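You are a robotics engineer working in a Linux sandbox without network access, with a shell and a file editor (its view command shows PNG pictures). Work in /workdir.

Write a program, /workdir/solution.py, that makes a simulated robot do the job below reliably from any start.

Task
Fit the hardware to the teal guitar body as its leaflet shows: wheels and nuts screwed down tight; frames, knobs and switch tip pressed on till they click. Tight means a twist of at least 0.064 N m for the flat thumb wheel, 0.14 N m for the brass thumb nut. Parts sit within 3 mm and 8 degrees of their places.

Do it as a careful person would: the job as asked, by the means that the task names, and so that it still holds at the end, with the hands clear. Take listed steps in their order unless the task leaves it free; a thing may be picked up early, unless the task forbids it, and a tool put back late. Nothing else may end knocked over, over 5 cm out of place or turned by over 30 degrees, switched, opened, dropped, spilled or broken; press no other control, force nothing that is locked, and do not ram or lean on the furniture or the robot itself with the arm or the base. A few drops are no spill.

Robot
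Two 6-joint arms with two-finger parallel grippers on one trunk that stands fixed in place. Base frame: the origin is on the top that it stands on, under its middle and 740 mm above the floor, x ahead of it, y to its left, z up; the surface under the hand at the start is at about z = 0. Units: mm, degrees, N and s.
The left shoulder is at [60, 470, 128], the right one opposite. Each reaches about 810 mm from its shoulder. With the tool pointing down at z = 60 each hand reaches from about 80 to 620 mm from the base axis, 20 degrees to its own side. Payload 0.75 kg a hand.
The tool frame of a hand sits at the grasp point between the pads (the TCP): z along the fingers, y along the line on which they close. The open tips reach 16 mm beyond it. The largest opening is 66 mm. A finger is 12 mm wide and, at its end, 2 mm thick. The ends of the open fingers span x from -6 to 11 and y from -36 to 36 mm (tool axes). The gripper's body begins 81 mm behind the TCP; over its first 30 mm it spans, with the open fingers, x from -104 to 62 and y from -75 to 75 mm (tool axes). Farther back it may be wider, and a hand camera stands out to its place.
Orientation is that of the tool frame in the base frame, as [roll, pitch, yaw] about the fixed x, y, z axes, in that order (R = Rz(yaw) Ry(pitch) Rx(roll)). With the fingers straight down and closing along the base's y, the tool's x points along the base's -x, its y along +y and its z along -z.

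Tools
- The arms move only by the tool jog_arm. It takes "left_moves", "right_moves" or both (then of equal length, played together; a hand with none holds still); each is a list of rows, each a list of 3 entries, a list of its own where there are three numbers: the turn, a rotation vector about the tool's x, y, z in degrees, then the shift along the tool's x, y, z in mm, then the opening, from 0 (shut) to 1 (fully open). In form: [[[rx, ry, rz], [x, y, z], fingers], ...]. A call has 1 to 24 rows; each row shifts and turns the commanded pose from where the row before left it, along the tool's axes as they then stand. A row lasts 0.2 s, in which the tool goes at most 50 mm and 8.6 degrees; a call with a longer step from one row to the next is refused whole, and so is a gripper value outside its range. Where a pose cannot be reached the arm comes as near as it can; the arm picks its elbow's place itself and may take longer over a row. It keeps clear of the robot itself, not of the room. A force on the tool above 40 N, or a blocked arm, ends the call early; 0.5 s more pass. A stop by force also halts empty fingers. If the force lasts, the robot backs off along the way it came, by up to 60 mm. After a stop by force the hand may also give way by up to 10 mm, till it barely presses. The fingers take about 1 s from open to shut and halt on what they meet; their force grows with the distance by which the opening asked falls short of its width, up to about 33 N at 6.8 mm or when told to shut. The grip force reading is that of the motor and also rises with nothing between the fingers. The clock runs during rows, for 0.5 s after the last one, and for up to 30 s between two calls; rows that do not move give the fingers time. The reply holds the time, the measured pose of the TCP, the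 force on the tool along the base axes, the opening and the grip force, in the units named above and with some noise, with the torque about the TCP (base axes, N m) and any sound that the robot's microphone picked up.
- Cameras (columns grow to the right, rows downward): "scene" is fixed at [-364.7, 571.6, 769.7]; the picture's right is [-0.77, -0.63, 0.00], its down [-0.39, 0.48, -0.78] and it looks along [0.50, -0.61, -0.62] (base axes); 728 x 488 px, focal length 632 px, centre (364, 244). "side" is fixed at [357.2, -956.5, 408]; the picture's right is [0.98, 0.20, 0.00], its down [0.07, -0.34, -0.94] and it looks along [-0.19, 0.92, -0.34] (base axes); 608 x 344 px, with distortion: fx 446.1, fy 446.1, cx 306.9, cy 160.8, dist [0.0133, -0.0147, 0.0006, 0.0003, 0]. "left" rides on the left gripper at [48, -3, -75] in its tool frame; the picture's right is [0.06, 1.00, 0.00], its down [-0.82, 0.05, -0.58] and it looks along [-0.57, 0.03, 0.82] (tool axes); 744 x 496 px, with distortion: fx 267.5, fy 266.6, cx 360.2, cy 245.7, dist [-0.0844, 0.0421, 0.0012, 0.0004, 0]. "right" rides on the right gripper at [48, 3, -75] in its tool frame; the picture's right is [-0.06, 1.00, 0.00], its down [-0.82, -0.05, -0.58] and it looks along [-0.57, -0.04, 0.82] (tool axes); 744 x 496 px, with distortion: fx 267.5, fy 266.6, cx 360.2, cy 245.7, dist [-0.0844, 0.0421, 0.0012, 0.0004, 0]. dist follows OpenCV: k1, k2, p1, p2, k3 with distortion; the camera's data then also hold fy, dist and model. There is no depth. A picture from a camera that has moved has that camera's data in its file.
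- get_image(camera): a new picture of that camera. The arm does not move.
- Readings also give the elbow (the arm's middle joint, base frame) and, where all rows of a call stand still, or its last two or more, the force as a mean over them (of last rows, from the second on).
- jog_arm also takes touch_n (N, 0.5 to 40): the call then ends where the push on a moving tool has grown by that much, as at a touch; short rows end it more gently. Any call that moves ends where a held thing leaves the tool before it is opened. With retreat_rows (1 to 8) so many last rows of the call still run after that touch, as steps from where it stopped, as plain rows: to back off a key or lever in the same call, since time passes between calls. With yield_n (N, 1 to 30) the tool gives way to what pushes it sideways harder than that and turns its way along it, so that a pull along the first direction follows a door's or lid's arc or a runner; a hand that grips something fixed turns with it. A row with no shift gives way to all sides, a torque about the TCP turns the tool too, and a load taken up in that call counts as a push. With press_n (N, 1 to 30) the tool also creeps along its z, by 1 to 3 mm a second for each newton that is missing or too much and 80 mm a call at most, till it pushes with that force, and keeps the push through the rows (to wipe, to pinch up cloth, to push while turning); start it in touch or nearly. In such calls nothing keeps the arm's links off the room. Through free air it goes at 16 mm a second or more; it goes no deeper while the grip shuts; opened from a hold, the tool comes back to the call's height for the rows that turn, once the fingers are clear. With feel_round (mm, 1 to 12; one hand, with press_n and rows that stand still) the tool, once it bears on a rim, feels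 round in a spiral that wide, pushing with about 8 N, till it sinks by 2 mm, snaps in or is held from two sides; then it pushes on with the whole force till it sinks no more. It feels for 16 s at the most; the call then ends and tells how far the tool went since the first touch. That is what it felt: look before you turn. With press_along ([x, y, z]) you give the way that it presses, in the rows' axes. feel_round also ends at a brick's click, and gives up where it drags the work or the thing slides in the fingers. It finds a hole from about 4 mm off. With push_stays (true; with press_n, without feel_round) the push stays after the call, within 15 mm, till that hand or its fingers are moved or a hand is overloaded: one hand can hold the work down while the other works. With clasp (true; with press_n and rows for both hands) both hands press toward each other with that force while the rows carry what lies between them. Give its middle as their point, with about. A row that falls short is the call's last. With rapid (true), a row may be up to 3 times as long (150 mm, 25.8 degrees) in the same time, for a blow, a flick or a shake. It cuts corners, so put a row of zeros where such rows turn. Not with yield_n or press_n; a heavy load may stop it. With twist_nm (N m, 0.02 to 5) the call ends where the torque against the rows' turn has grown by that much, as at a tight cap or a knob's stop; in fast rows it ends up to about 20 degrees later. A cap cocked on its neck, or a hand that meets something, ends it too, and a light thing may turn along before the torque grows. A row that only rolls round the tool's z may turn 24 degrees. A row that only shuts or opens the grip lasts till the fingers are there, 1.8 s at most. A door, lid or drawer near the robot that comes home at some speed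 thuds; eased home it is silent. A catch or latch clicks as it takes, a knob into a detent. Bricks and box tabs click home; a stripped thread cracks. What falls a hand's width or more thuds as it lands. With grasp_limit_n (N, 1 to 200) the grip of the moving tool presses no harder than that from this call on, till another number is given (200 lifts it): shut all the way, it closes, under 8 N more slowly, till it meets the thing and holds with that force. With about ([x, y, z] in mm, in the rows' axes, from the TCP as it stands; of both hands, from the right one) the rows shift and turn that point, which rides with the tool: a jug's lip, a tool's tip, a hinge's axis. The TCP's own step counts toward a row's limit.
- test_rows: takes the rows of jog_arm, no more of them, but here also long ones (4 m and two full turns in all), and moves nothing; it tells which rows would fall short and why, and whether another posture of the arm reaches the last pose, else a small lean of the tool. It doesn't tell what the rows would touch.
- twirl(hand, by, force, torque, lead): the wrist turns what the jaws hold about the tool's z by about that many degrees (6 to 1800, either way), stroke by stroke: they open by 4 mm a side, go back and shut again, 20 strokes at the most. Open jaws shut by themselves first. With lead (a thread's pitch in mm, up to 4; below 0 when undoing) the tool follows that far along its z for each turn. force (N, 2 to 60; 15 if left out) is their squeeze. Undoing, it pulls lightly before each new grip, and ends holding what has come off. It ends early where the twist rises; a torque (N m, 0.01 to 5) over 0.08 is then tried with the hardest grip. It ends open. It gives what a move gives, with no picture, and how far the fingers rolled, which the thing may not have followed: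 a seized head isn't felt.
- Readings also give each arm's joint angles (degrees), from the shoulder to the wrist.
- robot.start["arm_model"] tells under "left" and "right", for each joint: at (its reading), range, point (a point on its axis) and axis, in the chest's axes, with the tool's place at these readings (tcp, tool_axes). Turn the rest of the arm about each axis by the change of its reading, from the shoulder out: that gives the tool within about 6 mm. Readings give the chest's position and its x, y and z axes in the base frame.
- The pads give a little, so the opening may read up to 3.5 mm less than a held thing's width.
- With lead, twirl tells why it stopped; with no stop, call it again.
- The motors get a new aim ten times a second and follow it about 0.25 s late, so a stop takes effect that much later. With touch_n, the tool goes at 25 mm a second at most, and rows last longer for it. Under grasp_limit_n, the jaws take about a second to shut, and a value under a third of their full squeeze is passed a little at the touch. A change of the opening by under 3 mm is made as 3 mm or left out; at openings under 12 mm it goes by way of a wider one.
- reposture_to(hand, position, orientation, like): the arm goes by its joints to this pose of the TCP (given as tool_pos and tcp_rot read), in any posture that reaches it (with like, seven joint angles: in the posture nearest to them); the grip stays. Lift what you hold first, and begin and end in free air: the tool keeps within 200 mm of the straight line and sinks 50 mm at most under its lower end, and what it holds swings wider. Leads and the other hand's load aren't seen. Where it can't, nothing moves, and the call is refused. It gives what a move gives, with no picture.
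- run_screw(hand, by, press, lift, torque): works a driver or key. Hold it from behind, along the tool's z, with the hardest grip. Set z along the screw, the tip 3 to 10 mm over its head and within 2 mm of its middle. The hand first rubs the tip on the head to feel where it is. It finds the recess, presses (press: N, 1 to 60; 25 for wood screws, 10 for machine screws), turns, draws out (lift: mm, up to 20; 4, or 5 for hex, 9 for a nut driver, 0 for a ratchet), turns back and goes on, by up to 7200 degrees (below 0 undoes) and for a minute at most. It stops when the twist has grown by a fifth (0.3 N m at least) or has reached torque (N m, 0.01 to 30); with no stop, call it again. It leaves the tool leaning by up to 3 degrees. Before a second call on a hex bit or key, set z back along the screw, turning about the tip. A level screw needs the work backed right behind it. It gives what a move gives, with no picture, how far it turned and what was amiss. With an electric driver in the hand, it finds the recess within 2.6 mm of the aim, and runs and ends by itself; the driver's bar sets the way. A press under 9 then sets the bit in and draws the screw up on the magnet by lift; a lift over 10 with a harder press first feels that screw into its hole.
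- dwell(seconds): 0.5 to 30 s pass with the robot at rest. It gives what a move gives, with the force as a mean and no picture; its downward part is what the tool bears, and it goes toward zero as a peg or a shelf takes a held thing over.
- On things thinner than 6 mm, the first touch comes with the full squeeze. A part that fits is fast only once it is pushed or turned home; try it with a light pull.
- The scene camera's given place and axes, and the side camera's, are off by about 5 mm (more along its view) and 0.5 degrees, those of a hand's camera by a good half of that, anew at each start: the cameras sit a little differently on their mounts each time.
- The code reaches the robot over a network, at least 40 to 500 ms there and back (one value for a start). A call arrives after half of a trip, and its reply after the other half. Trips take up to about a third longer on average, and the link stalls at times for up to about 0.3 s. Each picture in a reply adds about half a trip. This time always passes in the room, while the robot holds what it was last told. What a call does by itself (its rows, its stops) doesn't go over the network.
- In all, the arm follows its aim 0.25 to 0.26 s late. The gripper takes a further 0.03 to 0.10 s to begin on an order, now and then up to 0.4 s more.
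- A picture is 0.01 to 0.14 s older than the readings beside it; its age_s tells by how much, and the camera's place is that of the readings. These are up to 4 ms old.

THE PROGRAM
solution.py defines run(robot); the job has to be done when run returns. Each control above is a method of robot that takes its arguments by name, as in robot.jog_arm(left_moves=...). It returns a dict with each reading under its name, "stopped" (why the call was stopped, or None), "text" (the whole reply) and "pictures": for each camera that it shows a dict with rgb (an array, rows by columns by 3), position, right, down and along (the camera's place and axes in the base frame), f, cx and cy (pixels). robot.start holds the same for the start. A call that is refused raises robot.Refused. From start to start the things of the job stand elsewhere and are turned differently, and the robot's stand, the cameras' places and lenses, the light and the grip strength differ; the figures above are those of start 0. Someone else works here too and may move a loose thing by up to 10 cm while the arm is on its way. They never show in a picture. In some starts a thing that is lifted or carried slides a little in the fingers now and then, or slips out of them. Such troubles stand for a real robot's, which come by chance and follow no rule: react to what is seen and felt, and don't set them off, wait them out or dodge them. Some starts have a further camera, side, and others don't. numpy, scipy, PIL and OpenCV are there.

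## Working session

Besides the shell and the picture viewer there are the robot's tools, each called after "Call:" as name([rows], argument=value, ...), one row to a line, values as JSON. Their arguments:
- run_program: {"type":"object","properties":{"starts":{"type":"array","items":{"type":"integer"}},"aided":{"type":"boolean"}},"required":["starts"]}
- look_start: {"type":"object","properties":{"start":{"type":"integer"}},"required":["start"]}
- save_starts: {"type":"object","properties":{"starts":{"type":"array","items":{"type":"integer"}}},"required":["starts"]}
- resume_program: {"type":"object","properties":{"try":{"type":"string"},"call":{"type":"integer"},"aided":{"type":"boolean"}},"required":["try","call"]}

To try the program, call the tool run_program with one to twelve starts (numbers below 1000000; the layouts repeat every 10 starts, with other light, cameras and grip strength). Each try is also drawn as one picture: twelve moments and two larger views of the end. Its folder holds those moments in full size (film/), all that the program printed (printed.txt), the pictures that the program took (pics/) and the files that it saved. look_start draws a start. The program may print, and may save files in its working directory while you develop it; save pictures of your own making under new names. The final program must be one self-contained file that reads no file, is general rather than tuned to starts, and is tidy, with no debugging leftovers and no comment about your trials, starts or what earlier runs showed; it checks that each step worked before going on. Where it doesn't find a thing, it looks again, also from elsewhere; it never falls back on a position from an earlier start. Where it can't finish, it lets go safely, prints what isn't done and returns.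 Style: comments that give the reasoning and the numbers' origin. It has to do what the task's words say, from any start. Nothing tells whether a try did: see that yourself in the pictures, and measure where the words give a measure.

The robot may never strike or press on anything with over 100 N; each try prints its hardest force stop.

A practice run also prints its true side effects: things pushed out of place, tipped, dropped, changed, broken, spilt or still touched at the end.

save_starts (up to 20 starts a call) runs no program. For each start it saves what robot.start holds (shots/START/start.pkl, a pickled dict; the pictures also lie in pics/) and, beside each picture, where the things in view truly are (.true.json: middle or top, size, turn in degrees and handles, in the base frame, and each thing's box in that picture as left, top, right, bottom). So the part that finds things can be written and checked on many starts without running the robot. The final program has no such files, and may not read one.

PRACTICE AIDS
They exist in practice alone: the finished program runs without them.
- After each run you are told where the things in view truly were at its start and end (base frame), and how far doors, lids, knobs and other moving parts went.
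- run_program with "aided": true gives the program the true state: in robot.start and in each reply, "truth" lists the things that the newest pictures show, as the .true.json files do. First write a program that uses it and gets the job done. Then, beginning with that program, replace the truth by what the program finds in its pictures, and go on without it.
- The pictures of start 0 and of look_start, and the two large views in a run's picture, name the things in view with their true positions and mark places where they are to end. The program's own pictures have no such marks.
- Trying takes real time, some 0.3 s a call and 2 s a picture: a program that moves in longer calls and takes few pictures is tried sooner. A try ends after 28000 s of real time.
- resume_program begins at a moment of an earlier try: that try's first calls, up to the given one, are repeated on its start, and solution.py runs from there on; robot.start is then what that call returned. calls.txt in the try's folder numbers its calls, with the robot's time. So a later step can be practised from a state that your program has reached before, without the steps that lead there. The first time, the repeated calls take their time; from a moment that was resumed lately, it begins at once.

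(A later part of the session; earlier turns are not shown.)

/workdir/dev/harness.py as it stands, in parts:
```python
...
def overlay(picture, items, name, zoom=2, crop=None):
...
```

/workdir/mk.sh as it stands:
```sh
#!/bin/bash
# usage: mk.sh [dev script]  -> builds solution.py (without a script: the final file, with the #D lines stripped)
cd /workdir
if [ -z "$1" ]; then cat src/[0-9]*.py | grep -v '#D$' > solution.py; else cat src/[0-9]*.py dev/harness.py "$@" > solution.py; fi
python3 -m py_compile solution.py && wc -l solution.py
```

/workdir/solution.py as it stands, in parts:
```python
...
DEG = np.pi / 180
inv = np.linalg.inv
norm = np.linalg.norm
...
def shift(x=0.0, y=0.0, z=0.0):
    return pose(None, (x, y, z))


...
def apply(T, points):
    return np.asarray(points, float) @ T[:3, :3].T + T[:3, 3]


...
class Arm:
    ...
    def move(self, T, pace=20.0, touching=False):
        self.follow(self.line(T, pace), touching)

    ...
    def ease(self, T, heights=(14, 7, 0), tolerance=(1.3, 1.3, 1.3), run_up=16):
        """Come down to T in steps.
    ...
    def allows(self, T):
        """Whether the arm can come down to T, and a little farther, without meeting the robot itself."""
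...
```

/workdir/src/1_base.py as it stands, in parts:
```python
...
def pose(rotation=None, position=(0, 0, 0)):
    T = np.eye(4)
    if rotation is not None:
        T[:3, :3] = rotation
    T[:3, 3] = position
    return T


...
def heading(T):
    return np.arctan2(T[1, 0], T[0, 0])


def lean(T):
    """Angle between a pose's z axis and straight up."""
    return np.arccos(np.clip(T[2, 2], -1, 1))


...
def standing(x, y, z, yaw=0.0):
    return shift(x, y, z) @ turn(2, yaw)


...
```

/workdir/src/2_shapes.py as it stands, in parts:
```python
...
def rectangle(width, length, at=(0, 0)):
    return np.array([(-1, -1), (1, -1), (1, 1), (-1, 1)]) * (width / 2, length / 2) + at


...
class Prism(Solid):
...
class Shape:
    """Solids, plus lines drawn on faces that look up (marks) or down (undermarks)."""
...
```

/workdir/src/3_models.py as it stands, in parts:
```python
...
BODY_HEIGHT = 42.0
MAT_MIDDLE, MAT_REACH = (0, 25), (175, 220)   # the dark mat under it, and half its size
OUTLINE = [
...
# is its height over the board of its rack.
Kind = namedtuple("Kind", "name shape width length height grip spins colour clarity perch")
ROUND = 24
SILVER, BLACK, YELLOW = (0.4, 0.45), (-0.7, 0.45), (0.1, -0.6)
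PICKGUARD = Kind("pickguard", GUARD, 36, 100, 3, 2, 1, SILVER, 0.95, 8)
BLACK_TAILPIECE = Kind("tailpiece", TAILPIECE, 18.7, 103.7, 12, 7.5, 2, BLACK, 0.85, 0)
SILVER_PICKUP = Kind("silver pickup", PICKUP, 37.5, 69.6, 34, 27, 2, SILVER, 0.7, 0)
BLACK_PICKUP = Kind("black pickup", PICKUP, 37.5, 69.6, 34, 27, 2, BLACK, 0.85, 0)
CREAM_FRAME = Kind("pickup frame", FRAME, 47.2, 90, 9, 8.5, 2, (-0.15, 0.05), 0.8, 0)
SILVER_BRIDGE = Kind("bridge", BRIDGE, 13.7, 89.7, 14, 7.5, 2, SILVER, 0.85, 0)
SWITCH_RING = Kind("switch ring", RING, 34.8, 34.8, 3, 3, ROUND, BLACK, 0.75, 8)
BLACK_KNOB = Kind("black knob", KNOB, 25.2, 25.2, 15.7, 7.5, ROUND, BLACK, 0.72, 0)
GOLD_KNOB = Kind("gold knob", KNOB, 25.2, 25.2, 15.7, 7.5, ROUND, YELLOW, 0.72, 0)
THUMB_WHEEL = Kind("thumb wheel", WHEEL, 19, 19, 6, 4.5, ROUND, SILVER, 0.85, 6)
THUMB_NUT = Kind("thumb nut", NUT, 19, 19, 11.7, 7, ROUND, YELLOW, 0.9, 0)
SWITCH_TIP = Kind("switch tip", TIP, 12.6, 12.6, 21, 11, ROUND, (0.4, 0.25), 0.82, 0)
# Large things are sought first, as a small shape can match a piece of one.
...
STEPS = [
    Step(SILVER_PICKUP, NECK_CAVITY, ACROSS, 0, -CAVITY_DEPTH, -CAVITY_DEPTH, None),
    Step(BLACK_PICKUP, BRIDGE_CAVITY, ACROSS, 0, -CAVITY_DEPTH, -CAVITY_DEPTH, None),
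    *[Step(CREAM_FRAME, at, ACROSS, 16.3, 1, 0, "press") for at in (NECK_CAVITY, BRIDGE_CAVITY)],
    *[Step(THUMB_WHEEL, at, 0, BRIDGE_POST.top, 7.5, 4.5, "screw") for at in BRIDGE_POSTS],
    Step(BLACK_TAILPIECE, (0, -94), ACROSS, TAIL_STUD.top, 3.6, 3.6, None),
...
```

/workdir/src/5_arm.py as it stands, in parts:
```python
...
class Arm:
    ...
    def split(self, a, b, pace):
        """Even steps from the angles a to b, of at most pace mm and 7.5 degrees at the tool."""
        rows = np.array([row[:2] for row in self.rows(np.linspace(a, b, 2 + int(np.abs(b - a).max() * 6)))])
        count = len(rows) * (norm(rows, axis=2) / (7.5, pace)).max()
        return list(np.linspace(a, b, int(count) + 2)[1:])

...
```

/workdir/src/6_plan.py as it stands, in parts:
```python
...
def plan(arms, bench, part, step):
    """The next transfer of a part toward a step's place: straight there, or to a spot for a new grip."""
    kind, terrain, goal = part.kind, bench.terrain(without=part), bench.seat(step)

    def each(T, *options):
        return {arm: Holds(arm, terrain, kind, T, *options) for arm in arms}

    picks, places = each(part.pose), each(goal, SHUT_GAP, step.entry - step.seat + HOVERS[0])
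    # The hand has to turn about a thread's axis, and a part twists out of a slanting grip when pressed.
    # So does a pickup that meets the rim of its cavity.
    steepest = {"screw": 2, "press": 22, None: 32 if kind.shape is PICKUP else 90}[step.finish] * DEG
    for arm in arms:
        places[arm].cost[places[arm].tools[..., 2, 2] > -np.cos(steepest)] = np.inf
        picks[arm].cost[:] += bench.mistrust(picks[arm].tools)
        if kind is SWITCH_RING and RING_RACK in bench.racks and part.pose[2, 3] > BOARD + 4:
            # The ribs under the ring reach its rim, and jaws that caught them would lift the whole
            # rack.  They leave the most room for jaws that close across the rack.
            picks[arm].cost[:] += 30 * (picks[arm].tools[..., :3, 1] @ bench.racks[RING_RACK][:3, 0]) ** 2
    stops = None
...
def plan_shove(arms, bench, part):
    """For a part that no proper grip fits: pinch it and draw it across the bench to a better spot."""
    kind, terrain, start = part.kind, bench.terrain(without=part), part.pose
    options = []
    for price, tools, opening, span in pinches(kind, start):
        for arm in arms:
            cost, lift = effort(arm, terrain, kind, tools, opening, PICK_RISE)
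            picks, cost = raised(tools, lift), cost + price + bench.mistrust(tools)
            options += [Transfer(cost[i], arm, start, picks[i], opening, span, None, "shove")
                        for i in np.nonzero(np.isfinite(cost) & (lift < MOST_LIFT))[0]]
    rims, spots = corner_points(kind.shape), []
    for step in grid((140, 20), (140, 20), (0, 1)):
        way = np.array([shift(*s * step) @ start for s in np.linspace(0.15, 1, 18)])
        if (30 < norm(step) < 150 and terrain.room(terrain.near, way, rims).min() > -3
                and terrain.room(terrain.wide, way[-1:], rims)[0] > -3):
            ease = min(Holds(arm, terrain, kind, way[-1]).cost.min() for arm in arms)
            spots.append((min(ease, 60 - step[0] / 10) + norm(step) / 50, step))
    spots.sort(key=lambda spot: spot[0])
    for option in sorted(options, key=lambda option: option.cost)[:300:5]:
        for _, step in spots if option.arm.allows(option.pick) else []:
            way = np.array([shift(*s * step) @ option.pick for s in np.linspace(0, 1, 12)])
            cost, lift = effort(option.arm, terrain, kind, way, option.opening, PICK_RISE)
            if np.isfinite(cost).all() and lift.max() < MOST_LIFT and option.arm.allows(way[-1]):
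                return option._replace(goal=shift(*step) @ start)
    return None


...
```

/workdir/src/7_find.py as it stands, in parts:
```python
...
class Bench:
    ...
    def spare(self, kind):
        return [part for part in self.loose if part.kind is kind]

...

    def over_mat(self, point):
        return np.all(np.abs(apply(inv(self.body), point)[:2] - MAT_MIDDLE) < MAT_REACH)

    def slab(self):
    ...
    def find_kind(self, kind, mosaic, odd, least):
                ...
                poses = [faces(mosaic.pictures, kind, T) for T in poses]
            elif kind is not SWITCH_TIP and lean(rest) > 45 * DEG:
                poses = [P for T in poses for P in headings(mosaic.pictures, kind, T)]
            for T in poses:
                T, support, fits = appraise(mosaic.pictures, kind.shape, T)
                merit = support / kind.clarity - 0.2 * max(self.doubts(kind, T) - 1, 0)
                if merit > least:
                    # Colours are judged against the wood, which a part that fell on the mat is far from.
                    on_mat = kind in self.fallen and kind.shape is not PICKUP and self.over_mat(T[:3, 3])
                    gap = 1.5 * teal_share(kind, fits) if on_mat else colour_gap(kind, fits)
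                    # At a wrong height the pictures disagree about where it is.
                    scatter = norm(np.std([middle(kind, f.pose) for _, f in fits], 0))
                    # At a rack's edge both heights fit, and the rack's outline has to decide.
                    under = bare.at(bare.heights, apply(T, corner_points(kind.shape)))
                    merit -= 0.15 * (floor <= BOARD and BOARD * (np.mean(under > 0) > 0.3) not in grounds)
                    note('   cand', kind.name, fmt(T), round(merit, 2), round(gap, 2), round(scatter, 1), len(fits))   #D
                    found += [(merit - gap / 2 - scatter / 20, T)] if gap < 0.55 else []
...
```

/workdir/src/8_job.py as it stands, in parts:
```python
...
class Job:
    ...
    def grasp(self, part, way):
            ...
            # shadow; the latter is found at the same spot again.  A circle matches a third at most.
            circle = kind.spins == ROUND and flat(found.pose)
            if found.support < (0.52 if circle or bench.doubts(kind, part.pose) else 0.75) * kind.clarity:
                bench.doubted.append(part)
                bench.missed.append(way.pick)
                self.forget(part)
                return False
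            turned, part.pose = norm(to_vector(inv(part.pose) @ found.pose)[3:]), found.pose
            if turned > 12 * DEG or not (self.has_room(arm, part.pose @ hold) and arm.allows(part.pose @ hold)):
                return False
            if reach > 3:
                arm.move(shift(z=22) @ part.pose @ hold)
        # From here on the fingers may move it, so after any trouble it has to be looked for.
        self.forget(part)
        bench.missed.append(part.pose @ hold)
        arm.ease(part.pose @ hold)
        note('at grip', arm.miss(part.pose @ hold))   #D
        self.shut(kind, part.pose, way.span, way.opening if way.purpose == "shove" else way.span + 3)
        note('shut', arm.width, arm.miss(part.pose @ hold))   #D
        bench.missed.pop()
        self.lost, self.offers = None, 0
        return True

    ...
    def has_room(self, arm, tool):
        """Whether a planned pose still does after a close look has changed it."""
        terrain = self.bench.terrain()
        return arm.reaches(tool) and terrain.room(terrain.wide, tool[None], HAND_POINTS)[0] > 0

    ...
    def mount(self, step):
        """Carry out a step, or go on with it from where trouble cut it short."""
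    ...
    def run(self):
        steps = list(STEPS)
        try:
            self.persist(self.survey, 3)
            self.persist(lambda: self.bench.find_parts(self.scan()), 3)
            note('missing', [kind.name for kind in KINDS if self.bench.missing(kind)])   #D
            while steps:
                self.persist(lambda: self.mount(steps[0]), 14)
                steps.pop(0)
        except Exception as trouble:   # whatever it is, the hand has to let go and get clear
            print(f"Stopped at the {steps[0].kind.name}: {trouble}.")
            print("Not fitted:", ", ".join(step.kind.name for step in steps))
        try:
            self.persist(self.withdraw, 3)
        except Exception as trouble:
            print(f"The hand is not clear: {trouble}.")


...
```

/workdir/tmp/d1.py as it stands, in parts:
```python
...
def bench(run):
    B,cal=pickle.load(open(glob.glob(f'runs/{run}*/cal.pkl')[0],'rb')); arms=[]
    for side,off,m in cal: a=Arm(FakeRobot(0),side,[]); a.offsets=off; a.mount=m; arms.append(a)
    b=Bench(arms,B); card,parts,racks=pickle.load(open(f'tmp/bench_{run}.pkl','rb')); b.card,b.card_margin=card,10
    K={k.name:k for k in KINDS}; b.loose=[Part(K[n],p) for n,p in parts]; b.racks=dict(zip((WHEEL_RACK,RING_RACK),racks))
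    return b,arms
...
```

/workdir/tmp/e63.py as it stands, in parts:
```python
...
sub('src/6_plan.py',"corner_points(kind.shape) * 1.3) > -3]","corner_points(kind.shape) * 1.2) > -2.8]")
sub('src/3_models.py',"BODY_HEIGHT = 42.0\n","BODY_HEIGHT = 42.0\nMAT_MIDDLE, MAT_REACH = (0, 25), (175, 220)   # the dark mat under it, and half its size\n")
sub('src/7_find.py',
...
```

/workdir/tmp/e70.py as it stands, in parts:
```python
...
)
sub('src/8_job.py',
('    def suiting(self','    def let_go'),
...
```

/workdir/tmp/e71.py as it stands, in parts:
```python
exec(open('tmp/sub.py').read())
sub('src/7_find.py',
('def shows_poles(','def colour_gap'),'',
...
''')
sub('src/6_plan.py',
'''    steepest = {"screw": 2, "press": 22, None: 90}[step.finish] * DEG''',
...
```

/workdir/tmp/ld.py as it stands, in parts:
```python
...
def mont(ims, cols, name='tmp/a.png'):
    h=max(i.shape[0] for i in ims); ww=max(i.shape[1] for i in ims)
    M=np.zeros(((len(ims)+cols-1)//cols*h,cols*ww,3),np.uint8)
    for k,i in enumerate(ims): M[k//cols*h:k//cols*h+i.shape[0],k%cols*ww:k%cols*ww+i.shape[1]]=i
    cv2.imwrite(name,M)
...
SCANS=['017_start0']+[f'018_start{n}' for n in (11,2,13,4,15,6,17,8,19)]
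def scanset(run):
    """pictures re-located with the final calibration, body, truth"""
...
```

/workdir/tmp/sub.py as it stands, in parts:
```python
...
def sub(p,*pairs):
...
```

```bash
cd /workdir; cat tmp/t62.py; echo ------; cat tmp/t72.py; echo -----; cat tmp/sub.py; echo ----; cat tmp/ld.py | head -40; grep -h "shoved" runs/02[7-9]*/notes.txt runs/032*/notes.txt | head -40
```

```text
exec(open('tmp/ld.py').read())
B,cal=pickle.load(open('runs/031_start130/cal.pkl','rb')); arms=[]
for side,off,m in cal: a=Arm(FakeRobot(0),side,[]); a.offsets=off; a.mount=m; a.allows=lambda T:True; arms.append(a)
for kind,i in ((BLACK_KNOB,14),(THUMB_NUT,9),(THUMB_WHEEL,5)):
    b=Bench(arms,B); b.card,b.card_margin=standing(523,40,0,0),10; b.done=STEPS[:i]
    part=Part(kind,standing(510,-420,0)@shift(z=kind.height)@turn(0,np.pi)); b.loose=[part]
    t=b.terrain(without=part)
    for name,T in (('down',part.pose),('side',standing(390,-360,0)@lying(kind)),('up',standing(390,-360,0))):
        h=Holds(arms[0],t,kind,T); ok=np.isfinite(h.cost).any(1); print(kind.name,name,np.arange(-180,180,5)[ok])
    for _ in range(4):
        w=plan(arms,b,part,STEPS[i]); print('  ',w.cost,w.purpose,fmt(w.pick@DOWN),fmt(w.goal))
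        if w.purpose=='fit' or not np.isfinite(w.cost): break
        part.pose=w.goal
------
exec(open('tmp/ld.py').read())
B,cal=pickle.load(open('runs/032_start142/cal.pkl','rb')); arms=[]
for side,off,m in cal: a=Arm(FakeRobot(0),side,[]); a.offsets=off; a.mount=m; a.allows=lambda T:True; arms.append(a)
kind,i=BLACK_PICKUP,1
for at in ((303,241,127),(303,241,37),(150,250,0),(480,300,80)):
  for name,R in (('down',turn(1,np.pi)),('side',turn(1,np.pi/2)),('end',turn(0,np.pi/2))):
    b=Bench(arms,B); b.card,b.card_margin=standing(523,40,0,0),10; b.done=STEPS[:i]
    part=Part(kind,standing(at[0],at[1],0,at[2]*DEG)@resting(kind,R)); b.loose=[part]; t0=time.time(); out=[]
    for _ in range(5):
        w=plan(arms,b,part,STEPS[i])
        if not np.isfinite(w.cost):
            w=plan_shove(arms,b,part)
            if w is None: out.append('NONE'); break
        out.append('%s %.1f %s lean %.0f->%.0f at %s'%(w.arm.side[0],w.cost,w.purpose,lean(w.pick@DOWN)/DEG,lean(w.goal@inv(w.start)@w.pick@DOWN)/DEG,np.round(np.r_[middle(kind,w.goal)])))
        if w.purpose=='fit': break
        part.pose=w.goal
    print(at,name,'%.0fs'%(time.time()-t0),' | '.join(out))
-----
import os; os.chdir('/workdir')
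def sub(p,*pairs):
    s=open(p).read()
    for a,b in zip(pairs[::2],pairs[1::2]):
        if isinstance(a,tuple):
            i=s.index(a[0]); j=s.index(a[1],i) if a[1] else len(s); s=s[:i]+b+s[j:]
        else:
            assert a in s,a; s=s.replace(a,b)
    open(p,'w').write(s)
----
import pickle,glob,sys,time,os
os.chdir('/workdir')
for f in sorted(glob.glob('src/[0-9]*.py')): exec(compile(open(f).read(),f,'exec'))
exec(open('dev/harness.py').read())
class FakeRobot:
    def __init__(s,n=0): s.start=pickle.load(open(f'shots/{n}/start.pkl','rb'))
def log(run): return pickle.load(open(glob.glob(f'runs/{run}*/log.pkl')[0],'rb'))
def kept(run): return pickle.load(open(glob.glob(f'runs/{run}*/kept.pkl')[0],'rb'))
def picof(k):
    p=Picture(k['data'],k['camera']);f=k['free'];p.free=(255*(f if f.ndim==2 else np.unpackbits(f).reshape(p.free.shape))).astype(np.uint8);p.tool=k['tool'];p.q=k['q'];return p
def mont(ims, cols, name='tmp/a.png'):
    h=max(i.shape[0] for i in ims); ww=max(i.shape[1] for i in ims)
    M=np.zeros(((len(ims)+cols-1)//cols*h,cols*ww,3),np.uint8)
    for k,i in enumerate(ims): M[k//cols*h:k//cols*h+i.shape[0],k%cols*ww:k%cols*ww+i.shape[1]]=i
    cv2.imwrite(name,M)
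FakeRobot.dwell=lambda s,**k:s.start
FakeRobot.get_image=lambda s,**k:s.start
SCANS=['017_start0']+[f'018_start{n}' for n in (11,2,13,4,15,6,17,8,19)]
def scanset(run):
    """pictures re-located with the final calibration, body, truth"""
    import json
    B,cal=pickle.load(open(glob.glob(f'runs/{run}*/cal.pkl')[0],'rb')); arms={}
    n=int(run.split('start')[1])
    for side,off,m in cal: a=arms[side]=Arm(FakeRobot(n%20),side,[]); a.offsets=off; a.mount=m
    P=[];T={}
    for k in kept(run):
        for t in k['truth'] or []: T[(t['name'],tuple(t['centre']))]=t
        if k['tag']=='scene': continue
        p=picof(k); p.side=k['side']; p.tag=k['tag']; arms[p.side].locate(p); P.append(p)
    return P,B,list(T.values()),arms
[501] shoved [-1.48  0.89  1.31] [-0.4  1.3  4.8] 13.0
[145] shoved [-0.25 -0.15  0.17] [-1.2  2.6  5.8] 37.2
[852] shoved [-1.54 -1.93  0.23] [-2.1 -2.9  6.4] 21.0
[465] shoved [-0.83 -1.52  0.56] [-2.6 -5.8 12. ] 18.2
[481] shoved [-1.8  -0.58  2.26] [-3.8 -7.4  4.9] 13.0
[820] shoved [ 1.04  0.76 -0.06] [ 0.6 -0.4  2.9] 20.8
[517] shoved [-1.47  2.15 -0.3 ] [ 0.7  3.6 12.3] 13.0
[503] shoved [-0.97 -1.34 -0.2 ] [-2.5 -4.7 12. ] 18.1
[478] shoved [ 0.02 -1.34 -0.79] [-1.2 -0.4  2.3] 12.9
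[877] shoved [0.63 0.28 0.95] [ 0.4 -0.2  3. ] 20.8
[496] shoved [ 1.   -0.03  1.52] [0.5 5.5 8.7] 13.0
[269] shoved [6.16 5.05 0.17] [-1.  -1.5 14.1] 33.4
[176] shoved [-0.63  2.2   0.18] [-2.9  4.1  3.7] 37.4
[179] shoved [-1.03  1.01  1.49] [-0.3 -1.   0.5] 37.4
[472] shoved [-0.09 -0.96  0.37] [-3.9 -2.6  3.4] 18.0
[495] shoved [-11.93  -0.45   0.23] [-6.1 -7.2  5. ] 13.0
[826] shoved [-0.05  0.67 -0.52] [-0.3 -1.7  6.2] 20.8
[185] shoved [-0.04  0.74 -0.45] [ 1.1 -2.7  3.3] 37.9
[811] shoved [ 1.21  0.28 -0.16] [1.  0.6 1.7] 20.8
[185] shoved [-0.98 -0.14 -0.23] [ 0.1 -1.2  2.2] 38.2
[501] shoved [-0.05 -0.8   0.47] [-1.9 -4.2  8.7] 18.3
[1102] shoved [0.74 3.77 1.75] [2.3 3.7 6.8] 20.2
[486] shoved [-2.31 -0.85  1.96] [-4.5 -8.6  7.7] 13.1
[777] shoved [0.1  0.35 0.96] [ 1.5 -0.4  2.1] 20.9
[489] shoved [-0.28 -0.12  1.07] [1.3 4.5 7.6] 13.0
[485] shoved [-1.9   2.19 -0.02] [ 0.9  2.4 12.2] 13.0
[177] shoved [-1.22 -0.02  0.42] [-0.3 -1.4  1.6] 38.1
```

```bash
cd /workdir; cat > tmp/t80.py <<'E'
exec(open('tmp/ld.py').read())
ims=[]
for run in ('018_start8','018_start6'):
    P,B,T,arms=scanset(run)
    S=[p for p in P if p.tag=='scan']
    mat=Shape([Prism(rectangle(2*MAT_REACH[0],2*MAT_REACH[1],MAT_MIDDLE),0,0.1,'top')])
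    Tm=standing(*B[:2,3],0,heading(B))
    for p in (S[10],S[12],S[-3]):
        ims.append(overlay(p,[(mat,Tm)]))
mont(ims,3)
E
grep -n "def overlay" -A14 dev/harness.py; python3 tmp/t80.py
```

```text
38:def overlay(picture, items, name, zoom=2, crop=None):
39-    im = (255 * (picture.lens['rgb'] / 255.) ** .7).astype(np.uint8)[:, :, ::-1]
40-    im = cv2.resize(im, None, fx=zoom, fy=zoom, interpolation=cv2.INTER_CUBIC)
41-    for k, (shape, T) in enumerate(items):
42-        pts, _ = visible_edges(picture, shape, T, [it for j, it in enumerate(items) if j != k and hasattr(it[0], 'hides')])
43-        for u, v in (picture.pixels(apply(T, pts)) + .5) * zoom - .5:
44-            cv2.circle(im, (int(u * 8), int(v * 8)), 6, [(0, 0, 255), (255, 0, 255), (0, 255, 0), (255, 128, 0)][k % 4], -1, cv2.LINE_AA, 3)
45-    if crop: im = im[crop[1] * zoom:crop[3] * zoom, crop[0] * zoom:crop[2] * zoom]
46-    cv2.putText(im, str(name), (4, 16), 0, .55, (0, 255, 255), 1)
47-    if name: cv2.imwrite(f'o_{SPY.n if SPY else 0:04d}_{name}.jpg', im, [1, 88])
48-    return im
49-KEPT = []
50-def keep(picture, tag='', **extra):
51-    KEPT.append(dict(n=SPY.n, tag=tag, data=picture.lens, camera=picture.camera, tool=getattr(picture, 'tool', None), q=getattr(picture, 'q', None), free=np.packbits(picture.free > 0), truth=SPY.last_truth, **extra))
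52-def dev(main):Traceback (most recent call last):
  File "/workdir/tmp/t80.py", line 9, in <module>
    ims.append(overlay(p,[(mat,Tm)]))
               ~~~~~~~^^^^^^^^^^^^^^
TypeError: overlay() missing 1 required positional argument: 'name'
```

```bash
cd /workdir; sed -i "s/overlay(p,\[(mat,Tm)\])/overlay(p,[(mat,Tm)],'',zoom=1)/" tmp/t80.py; python3 tmp/t80.py; rm -f o_0000_*.jpg
```

```text
(no output)
```

View /workdir/tmp/a.png

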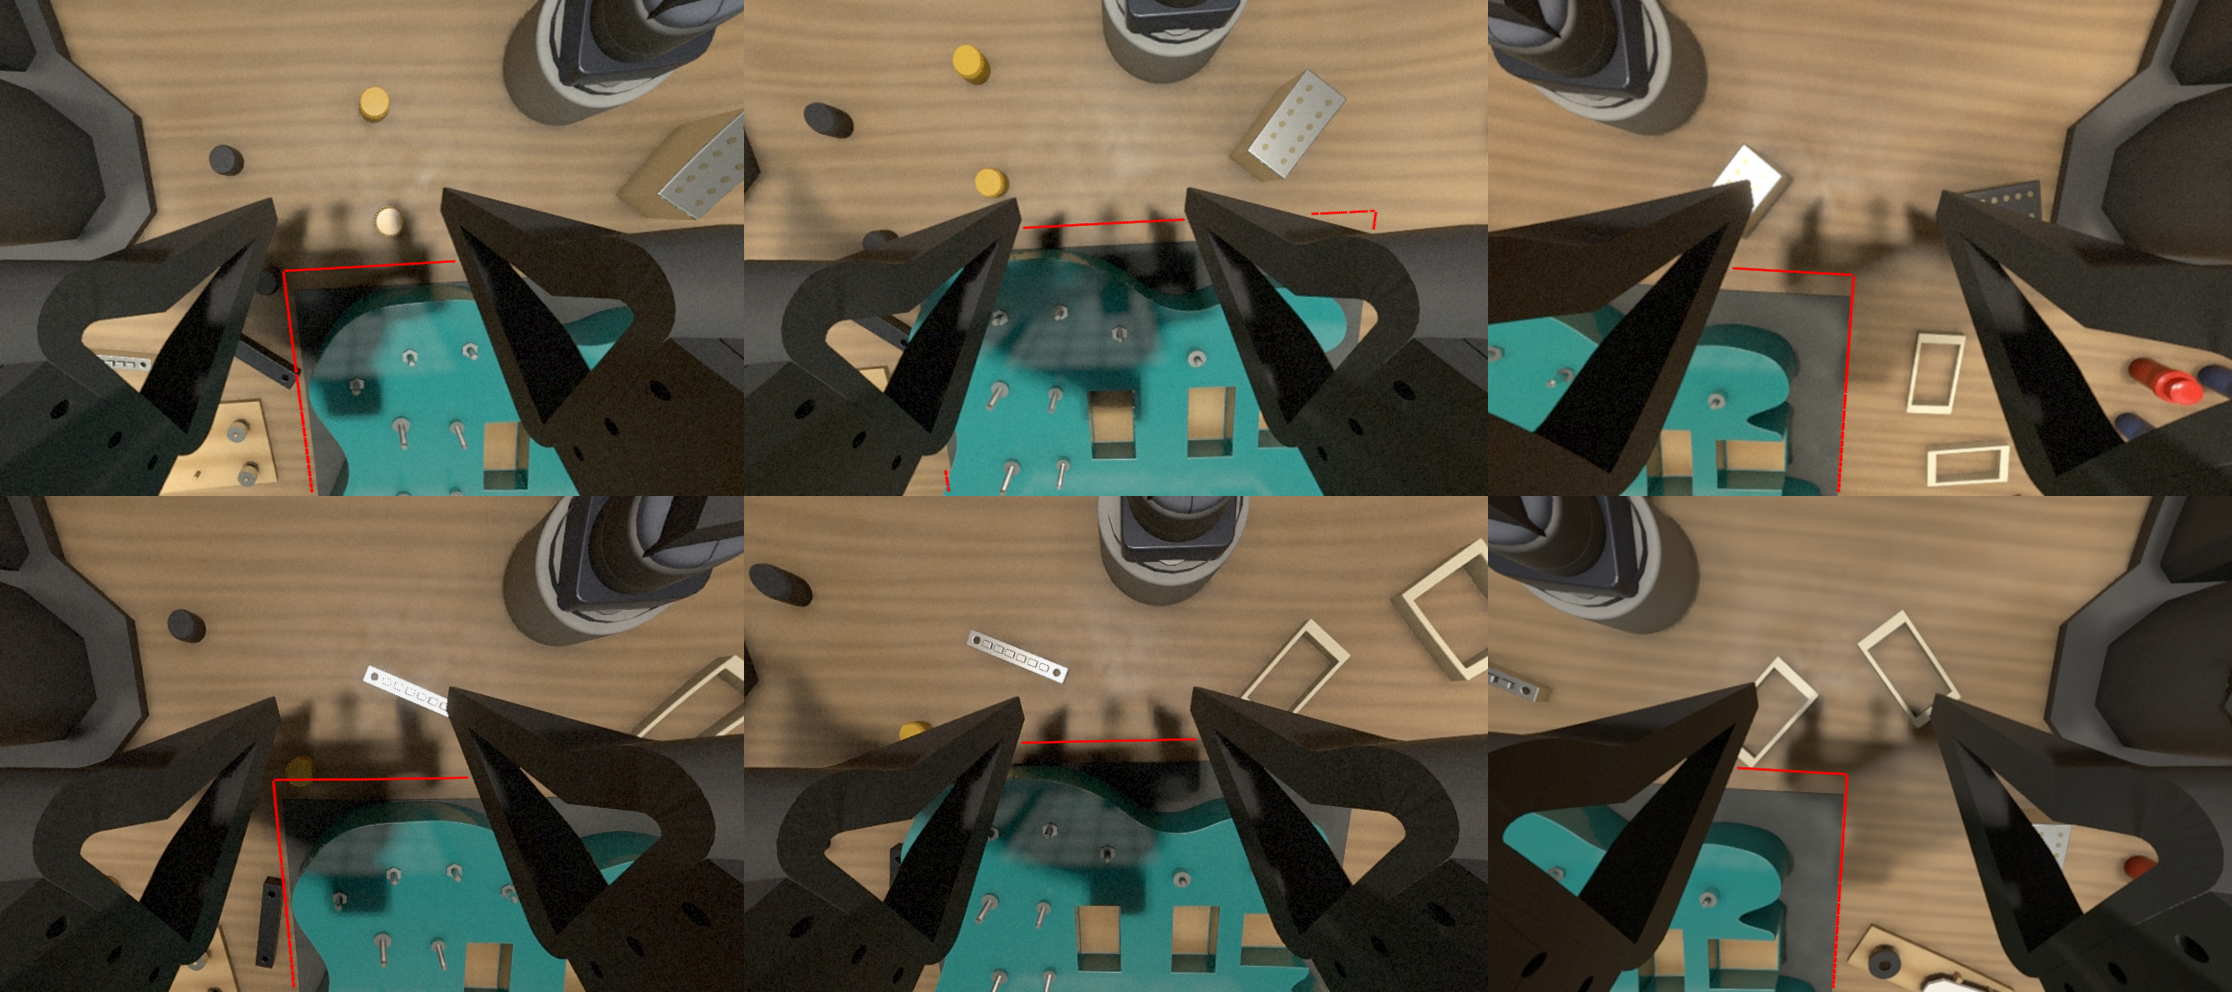

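```bash
cd /workdir; cp -r src old/src_ctx15; cat > tmp/e1.py <<'E'
exec(open('tmp/sub.py').read())
sub('src/3_models.py','MAT_MIDDLE, MAT_REACH = (0, 25), (175, 220)   # the dark mat under it, and half its size',
 'MAT_MIDDLE, MAT_REACH = (0, 26), (157, 215)   # the dark mat under it, and half its size',
 'Kind = namedtuple("Kind", "name shape width length height grip spins colour clarity perch")',
 'Kind = namedtuple("Kind", "name shape width height grip spins colour clarity perch")',
 'GUARD, 36, 100, 3,','GUARD, 36, 3,',
 'TAILPIECE, 18.7, 103.7, 12','TAILPIECE, 18.7, 12',
 'PICKUP, 37.5, 69.6, 34','PICKUP, 37.5, 34',
 'FRAME, 47.2, 90, 9','FRAME, 47.2, 9',
 'BRIDGE, 13.7, 89.7, 14','BRIDGE, 13.7, 14',
 'RING, 34.8, 34.8, 3','RING, 34.8, 3',
 'KNOB, 25.2, 25.2, 15.7','KNOB, 25.2, 15.7',
 'WHEEL, 19, 19, 6','WHEEL, 19, 6',
 'NUT, 19, 19, 11.7','NUT, 19, 11.7',
 'TIP, 12.6, 12.6, 21','TIP, 12.6, 21')
sub('src/7_find.py','''    def over_mat(self, point):
        return np.all(np.abs(apply(inv(self.body), point)[:2] - MAT_MIDDLE) < MAT_REACH)
''','''    def over_mat(self, points, margin):
        return np.all(np.abs(apply(inv(self.body), points)[..., :2] - MAT_MIDDLE) - margin < MAT_REACH, -1)
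''','self.over_mat(T[:3, 3])','self.over_mat(T[:3, 3], 15)')
sub('src/6_plan.py','''            spots.append((min(ease, 60 - step[0] / 10) + norm(step) / 50, step))
''','''            # The mat's edge stops a part that is drawn against it.
            before, after = (bench.over_mat(apply(T, rims), 3).sum() for T in (start, way[-1]))
            spots.append((min(ease, 60 - step[0] / 10) + norm(step) / 50 + 100 * (after > before), step))
''','''    # The hand has to turn about a thread's axis, and a part twists out of a slanting grip when pressed.
    # So does a pickup that meets the rim of its cavity.
''','''    # The hand has to turn about a thread's axis.  A part twists out of a slanting grip when it is
    # pressed, and so does a pickup when it meets the rim of its cavity.
''')
sub('src/8_job.py','''            if turned > 12 * DEG or not (self.has_room(arm, part.pose @ hold) and arm.allows(part.pose @ hold)):
                return False
            if reach > 3:
                arm.move(shift(z=22) @ part.pose @ hold)
''','''            tool = part.pose @ hold
            if turned > 12 * DEG or not (self.has_room(arm, tool) and arm.allows(tool)):
                return False
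            if reach > 3:
                arm.move(shift(z=22) @ tool)
''','''        bench.missed.append(part.pose @ hold)
        arm.ease(part.pose @ hold)
''','''        bench.missed.append(tool)
        arm.ease(tool)
''','self.mount(steps[0]), 14)','self.mount(steps[0]), 18)')
E
python3 tmp/e1.py; grep -n "\.length\|_replace(\(width\|length\)" src/*.py dev/harness.py dev/all.py; grep -n "Kind(" src/*.py; ./mk.sh; awk 'length>110 {print FILENAME": "FNR": "length}' solution.py; cat tmp/t8.py
```

```text
src/3_models.py:110:PICKGUARD = Kind("pickguard", GUARD, 36, 3, 2, 1, SILVER, 0.95, 8)
src/3_models.py:111:BLACK_TAILPIECE = Kind("tailpiece", TAILPIECE, 18.7, 12, 7.5, 2, BLACK, 0.85, 0)
src/3_models.py:112:SILVER_PICKUP = Kind("silver pickup", PICKUP, 37.5, 34, 27, 2, SILVER, 0.7, 0)
src/3_models.py:113:BLACK_PICKUP = Kind("black pickup", PICKUP, 37.5, 34, 27, 2, BLACK, 0.85, 0)
src/3_models.py:114:CREAM_FRAME = Kind("pickup frame", FRAME, 47.2, 9, 8.5, 2, (-0.15, 0.05), 0.8, 0)
src/3_models.py:115:SILVER_BRIDGE = Kind("bridge", BRIDGE, 13.7, 14, 7.5, 2, SILVER, 0.85, 0)
src/3_models.py:116:SWITCH_RING = Kind("switch ring", RING, 34.8, 3, 3, ROUND, BLACK, 0.75, 8)
src/3_models.py:117:BLACK_KNOB = Kind("black knob", KNOB, 25.2, 15.7, 7.5, ROUND, BLACK, 0.72, 0)
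src/3_models.py:118:GOLD_KNOB = Kind("gold knob", KNOB, 25.2, 15.7, 7.5, ROUND, YELLOW, 0.72, 0)
src/3_models.py:119:THUMB_WHEEL = Kind("thumb wheel", WHEEL, 19, 6, 4.5, ROUND, SILVER, 0.85, 6)
src/3_models.py:120:THUMB_NUT = Kind("thumb nut", NUT, 19, 11.7, 7, ROUND, YELLOW, 0.9, 0)
src/3_models.py:121:SWITCH_TIP = Kind("switch tip", TIP, 12.6, 21, 11, ROUND, (0.4, 0.25), 0.82, 0)
2433 solution.py
exec(open('tmp/d1.py').read().split("if __name__")[0])
def one(run):
    cv2.setNumThreads(1); b,arms=bench(run); s=run[4:]+':'; t=time.time()
    for step in STEPS:
        s+=' '+''.join(w[0] for w in step.kind.name.split()).upper()[:2]+step.kind.name[-1]
        for k in range(4):
            way,part=min(((plan(arms,b,p,step),p) for p in b.loose if p.kind is step.kind),key=lambda o:o[0].cost)
            if not np.isfinite(way.cost):
                t0=time.time()
                try: way=plan_shove(arms,b,part); s+=f' SHOVE[{fmt(part.pose)} tool {fmt(way.pick@DOWN)} op {way.opening:.0f} span {way.span:.0f} {time.time()-t0:.0f}s]'
                except Trouble: s+=' STUCK'+fmt(part.pose); break
            sl=lambda T:np.arccos(-T[2,2])/DEG
            s+=f'{way.arm.side[0]}{way.cost:.0f}'
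            a,c=sl(way.pick),sl(way.goal@inv(way.start)@way.pick)
            if max(a,c)>17: s+=f'({a:.0f},{c:.0f})'
            if way.purpose=='fit': break
            s+='>[%.0f,%.0f%s]'%(*way.goal[:2,3],'L' if lean(way.goal)>1 else ''); part.pose=way.goal
        b.loose.remove(part); b.done.append(step)
    return s+f' {time.time()-t:.0f}s'
if __name__=='__main__':
    from multiprocessing import Pool
    print('\n'.join(Pool(2).map(one,SCANS)))
```

```bash
cd /workdir; cat tmp/d1.py | head -40; sed -i 's/try: way=plan_shove(arms,b,part); s+=f. SHOVE\[{fmt(part.pose)} tool {fmt(way.pick@DOWN)} op {way.opening:.0f} span {way.span:.0f} {time.time()-t0:.0f}s\]./try: way=plan_shove(arms,b,part); s+=f" SHOVE[{fmt(part.pose)} {time.time()-t0:.0f}s]"/' tmp/t8.py; time python3 tmp/t8.py 2>&1 | tail -20
```

```text
exec(open('tmp/ld.py').read())
Arm.allows=lambda s,T:True
def bench(run):
    B,cal=pickle.load(open(glob.glob(f'runs/{run}*/cal.pkl')[0],'rb')); arms=[]
    for side,off,m in cal: a=Arm(FakeRobot(0),side,[]); a.offsets=off; a.mount=m; arms.append(a)
    b=Bench(arms,B); card,parts,racks=pickle.load(open(f'tmp/bench_{run}.pkl','rb')); b.card,b.card_margin=card,10
    K={k.name:k for k in KINDS}; b.loose=[Part(K[n],p) for n,p in parts]; b.racks=dict(zip((WHEEL_RACK,RING_RACK),racks))
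    return b,arms
if __name__=='__main__':
  for run in SCANS:
    b,arms=bench(run); print(run[4:], ' '.join(''.join(w[0] for w in p.kind.name.split()).upper()+'(%.0f,%.0f,%.0f|%.0f)'%(*p.pose[:3,3],heading(p.pose)/DEG) for p in b.loose), 'racks',*[fmt(T) for T in b.racks.values()])
  b,arms=bench('018_start4'); tip=[p for p in b.loose if p.kind is SWITCH_TIP][0]; print(fmt(tip.pose))
  tip.pose=pose(Rotation.from_euler('xyz',[90,0,-45.2],degrees=True).as_matrix(),(362.8,-413.7,12.2))
  h=holds(arms[0],b.terrain(without=tip),SWITCH_TIP,tip.pose); print(np.isfinite(h.cost).sum(), h.cost.min())
  b.loose.append(Part(THUMB_NUT,pose(Rotation.from_euler('xyz',[-90,-15,-78.5],degrees=True).as_matrix(),(328.2,-411.5,9.3))))
  h=holds(arms[0],b.terrain(without=tip),SWITCH_TIP,tip.pose); print(np.isfinite(h.cost).sum(), h.cost.min())
    return list(map(*args))
  File "/workdir/tmp/t8.py", line 7, in one
    way,part=min(((plan(arms,b,p,step),p) for p in b.loose if p.kind is step.kind),key=lambda o:o[0].cost)
             ~~~^^^^^^^^^^^^^^^^^^^^^^^^^^^^^^^^^^^^^^^^^^^^^^^^^^^^^^^^^^^^^^^^^^^^^^^^^^^^^^^^^^^^^^^^^^
ValueError: min() iterable argument is empty
"""

The above exception was the direct cause of the following exception:

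Traceback (most recent call last):
  File "/workdir/tmp/t8.py", line 22, in <module>
    print('\n'.join(Pool(2).map(one,SCANS)))
                    ~~~~~~~~~~~^^^^^^^^^^^
ValueError: min() iterable argument is empty
real	1m56.399s
user	2m43.094s
sys	0m1.674s
```

```bash
cd /workdir; cat tmp/t5.py; time python3 tmp/t5.py 2>&1 | cut -c1-400 | tail -40
```

```text
exec(open('tmp/ld.py').read())
LOG=[]
def note(*a): LOG.append(' '.join(map(str,a)))
def one(run):
    cv2.setNumThreads(1); LOG.clear()
    P,B,T,arms=scanset(run); t=time.time(); b=Bench(list(arms.values()),B)
    b.find_card([p for p in P if p.tag=='card']); P=[p for p in P if p.tag=='scan']
    b.find_parts(P); s=f'{run} {time.time()-t:.0f}s card {fmt(b.card)} missing {[k.name for k in KINDS if b.missing(k)]}'
    for p in b.loose:
        tt=min(T,key=lambda t:norm(np.array(t['centre'][:2])-p.pose[:2,3])); d=p.pose[:3,3]-(*tt['centre'][:2],tt['foot_top_z'][0])
        if p.kind is SWITCH_TIP: s+=f'\n    tip {fmt(p.pose)} '+' '.join(l[-15:-2]+';' for l in LOG if 'tip' in l); tip=p
        elif not all(w in tt['name'] for w in p.kind.name.split()) or norm(d[:2])>12 or abs(d[2])>3.5: s+=f'\n    ?? {p.kind.name} {tt["name"]} {d}'
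    s+=' racks '+' '.join(fmt(T) for T in b.racks.values())+' '.join(l[-7:] for l in LOG if 'rack' in l)
    pickle.dump((b.card,[(p.kind.name,p.pose) for p in b.loose],list(b.racks.values())),open(f'tmp/bench_{run}.pkl','wb')); open(f'tmp/cand_{run}.txt','w').write('\n'.join(LOG))
    im=np.zeros((260,260,3),np.uint8)
    if not b.missing(SWITCH_TIP):
        p=appraise(P,TIP,tip.pose)[2][0][0]; s+=' rss %d'%(__import__('resource').getrusage(0).ru_maxrss/1024); u,v=p.pixels(tip.pose[None,:3,3])[0].astype(int); big=np.pad(overlay(p,[(TIP,tip.pose)],'',3),((130,130),(130,130),(0,0))); im=big[3*v:3*v+260,3*u:3*u+260]
    return s,im
if __name__=='__main__':
    from multiprocessing import Pool
    R=Pool(2).map(one,SCANS); print('\n'.join(r[0] for r in R)); mont([r[1] for r in R],5)
017_start0 57s card (523.2 42.8 0.0|0.0 0.0 1.9) missing []
    tip (208.9 -313.4 6.2|90.0 0.0 -120.8)  0.8 0.17 0.4; racks (378.1 -363.1 0.0|0.0 0.0 86.0) (431.6 298.7 0.0|0.0 0.0 89.4) 0.87 4  0.88 4 rss 204
018_start11 57s card (536.0 7.1 0.0|0.0 0.0 -0.6) missing []
    tip (585.2 -285.1 6.2|90.0 -0.0 1.8) 0.94 0.29 0.6; 0.86 0.05 0.9; racks (384.6 -369.2 0.0|0.0 0.0 89.1) (450.3 309.1 0.0|0.0 0.0 90.8) 0.86 4  0.96 4 rss 238
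018_start2 54s card (515.6 -26.5 0.0|0.0 0.0 0.8) missing []
    tip (231.0 -273.3 6.3|90.0 0.0 60.2) 0.74 0.15 1.2; racks (390.1 -366.0 0.0|0.0 0.0 90.1) (493.1 316.5 0.0|0.0 0.0 92.7) 0.85 4  0.88 4 rss 205
018_start13 53s card (508.5 -62.3 0.0|0.0 0.0 0.6) missing []
    tip (319.2 -393.1 6.2|90.0 -0.0 -164.6) ) 0.8 0.1 0.5; 0.74 0.04 0.4; racks (379.6 -369.2 0.0|0.0 0.0 90.1) (440.8 290.1 0.0|0.0 0.0 87.3) 0.92 4  0.71 4 rss 240
018_start4 52s card (517.5 -16.6 0.0|0.0 0.0 2.1) missing []
    tip (362.2 -411.9 12.2|90.0 -0.0 -32.9) 0.66 0.12 2.3; 0.81 0.25 0.4; racks (405.4 -392.7 0.0|0.0 0.0 88.8) (509.5 325.7 0.0|0.0 0.0 64.3)) 0.9 4 ) 0.8 4 rss 241
018_start15 58s card (525.7 57.7 0.0|0.0 0.0 -0.4) missing []
    tip (81.7 -293.8 6.2|90.0 -0.0 -59.1) ) 0.8 0.0 0.4;  0.69 0.0 0.8;
    ?? thumb nut brass thumb nut [-0.99 -5.68  6.96] racks (386.4 -369.0 0.0|0.0 0.0 89.2) (437.7 288.7 0.0|0.0 0.0 91.7) 0.88 4 ) 0.9 4 rss 242
018_start6 54s card (520.7 -35.8 0.0|0.0 0.0 -1.0) missing ['switch tip'] racks (390.6 -411.1 0.0|0.0 0.0 97.4) (399.5 288.4 0.0|0.0 0.0 64.0) 0.88 3  0.92 4
018_start17 53s card (527.2 -32.0 0.0|0.0 0.0 -1.8) missing []
    tip (155.7 -248.7 6.2|90.0 -0.0 -123.4) 0.81 0.07 1.2; 0.71 0.05 1.1; racks (419.8 -382.3 0.0|0.0 0.0 100.3) (454.2 332.7 0.0|0.0 0.0 84.8)) 0.9 4  0.83 4 rss 244
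018_start8 54s card (516.0 -25.4 0.0|0.0 0.0 -0.5) missing []
    tip (512.3 -281.6 6.3|90.0 0.0 -150.7) 0.71 0.09 1.5; 0.72 0.24 0.9; 0.54 1.16 2.0; racks (353.8 -376.8 0.0|0.0 0.0 93.0) (488.5 321.5 0.0|0.0 0.0 116.7) 0.88 4  0.92 4 rss 246
018_start19 50s card (524.8 -28.1 0.0|0.0 0.0 2.2) missing []
    tip (98.0 -368.5 6.2|90.0 0.0 91.2) 0.77 0.29 0.8; 0.68 0.37 0.7; 0.73 0.76 2.0; racks (345.8 -394.5 0.0|0.0 0.0 86.4) (526.0 312.7 0.0|0.0 0.0 69.1) 0.93 4  0.88 4 rss 246
real	5m23.746s
user	7m19.891s
sys	0m3.952s
```

```bash
cd /workdir; grep -h "missing\|seek" runs/0{27,28,29,32}_start*6/notes.txt | cut -c1-200; cat > tmp/t81.py <<'E'
exec(open('tmp/d1.py').read().split("if __name__")[0])
def one(run):
    cv2.setNumThreads(1); b,arms=bench(run); s=run[4:]+':'; t=time.time()
    for step in STEPS:
        s+=' '+''.join(w[0] for w in step.kind.name.split()).upper()[:2]+step.kind.name[-1]
        if not b.spare(step.kind): s+='MISSING'; b.done.append(step); continue
        for k in range(6):
            way,part=min(((plan(arms,b,p,step),p) for p in b.loose if p.kind is step.kind),key=lambda o:o[0].cost)
            if not np.isfinite(way.cost):
                way=plan_shove(arms,b,part)
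                if way is None: s+=' STUCK'+fmt(part.pose); break
                s+=' SHOVE[%.0f,%.0f]'%tuple(part.pose[:2,3])
            s+=f'{way.arm.side[0]}{way.cost:.0f}'
            if way.purpose=='fit': break
            s+='>[%.0f,%.0f%s]'%(*way.goal[:2,3],'L' if lean(way.goal)>1 else ''); part.pose=way.goal
        b.loose.remove(part); b.done.append(step)
    return s+f' {time.time()-t:.0f}s'
if __name__=='__main__':
    from multiprocessing import Pool
    print('\n'.join(Pool(2).map(one,SCANS)))
E
time python3 tmp/t81.py
```

```text
[131] missing ['switch tip']
[457] seek tailpiece [] T[409.0, -269.0] yaw -99.0 tilt 0 z [0.0, 12.0]
[472] seek tailpiece ['(405.6 -278.6 -0.3|0.3 -0.1 80.6)'] T[409.0, -269.0] yaw -99.0 tilt 0 z [0.0, 12.0]
[536] seek bridge ['(131.5 -190.0 -1.2|0.1 0.0 120.1)'] T[131.0, -183.0] yaw 121.0 tilt 0 z [0.0, 14.0]
[131] missing []
[504] seek bridge ['(134.6 -191.2 -0.9|0.0 0.0 120.8)'] 
start0: SPpl2 BPpl2 PFel1 PFel3 TWlr1 TWlr1 Ter2 Ber0 TNtr0 TNtr1 SRgl0 Pdl0 STpr20>[515,-411L]r17>[450,-360]r6>[150,0]l2 BKbr0 BKbr1 GKbr0 GKbr1 15s
start11: SPpl0 BPpl2 PFel1 PFel4 TWlr1 TWlr1 Ter0 Be SHOVE[139,-21]r4>[159,39]l8>[150,0]r1 TNtr4>[510,-420]r0 TNtr5>[510,-420]r0 SRgl0 Pdl0 STpr16>[510,-420]r5>[210,0]l2 BKbr0 BKbr0 GKbr0 GKbr5>[510,-420]r0 43s
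start2: SPpl0 BPpl2 PFel1 PFer8>[270,-420]r1 TWlr1 TWlr1 Ter0 Ber3 TNtr0 TNtr1 SRgl1 Pdl0 STpr18>[510,-420]r6>[150,0]l2 BKbr0 BKbr1 GKbr0 GKbr0 11s
start13: SPpl0 BPpl3 PFel1 PFel3 TWlr1 TWlr1 Ter0 Ber5 TNtr1 TNtr1 SRgl0 Pdl0 STp SHOVE[319,-393]r1>[279,-393L]r20>[515,-411L]r17>[270,-420]r6>[150,0]l2 BKbr8>[510,-420]r0 BKbr8>[510,-420]r0 GKbr0 GKbr1 32s
start4: SPpl0 BPpl2 PFel1 PFel3 TWlr1 TWlr1 Ter0 Ber0 TNtr0 TNtr1 SRgl0 Pdl0 STpr17>[330,-360]r6>[150,-60]l2 BKbr0 BKbr1 GKbr0 GKbr3 10s
start15: SPpl0 BPpl2 PFel1 PFel3 TWlr1 TWlr1 Ter0 Be SHOVE[130,-141]r2>[150,-201]r0 TNtr4 TNtr6>[510,-360]r0 SRgl0 Pdl0 STpr21>[160,-0L]l16>[400,240L]l11>[270,300]l0 BKbr0 BKbr0 GKbr0 GKbr0 28s
start6: SPpl0 BPpl4 PFel3 PFer11>[210,-300]r1 TWlr1 TWlr1 Ter0 Be SHOVE[89,-129]r6>[129,-189]r1 TNtr0 TNtr4>[510,-360]r0 SRgl0 Pdl0 STpMISSING BKbr0 BKbr7>[330,-300]r0 GKbr0 GKbr0 20s
start17: SPpl0 BPp SHOVE[27,145]l9>[127,245]l2 PFel1 PFel3 TWlr1 TWlr1 Ter0 Ber0 TNtr0 TNtr5>[510,-360]r0 SRgl1 Pdl0 STpr20>[505,-411L]r17>[330,-420]r6>[150,60]l1 BKbr0 BKbr1 GKbr0 GKbr1 32s
start8: SPpl9>[450,240]l0 BPp SHOVE[98,298]l2>[138,278]l2 PFel1 PFel3 TWlr1 TWlr1 Ter0 Ber1 TNtr0 TNtr1 SRgl0 Pdl0 STpr29>[510,-430L]r17>[450,-360]r6>[150,0]l1 BKbr0 BKbr2 GKbr1 GKbr9>[450,-360]r0 24s
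start19: SPp SHOVE[61,273]l3>[121,273]l0 BPpl4 PFel1 PFel3 TWlr1 TWlr1 Ter1 Ber0 TNtr0 TNtr0 SRgl2 Pdl0 STp SHOVE[98,-369]r5>[158,-329L]r17>[450,-360]r5>[150,0]l1 BKbr0 BKbr0 GKbr0 GKbr0 15sgrep: runs/028_start*6/notes.txt: No such file or directory
grep: runs/029_start*6/notes.txt: No such file or directory

real	1m59.956s
user	3m11.752s
sys	0m2.236s
```

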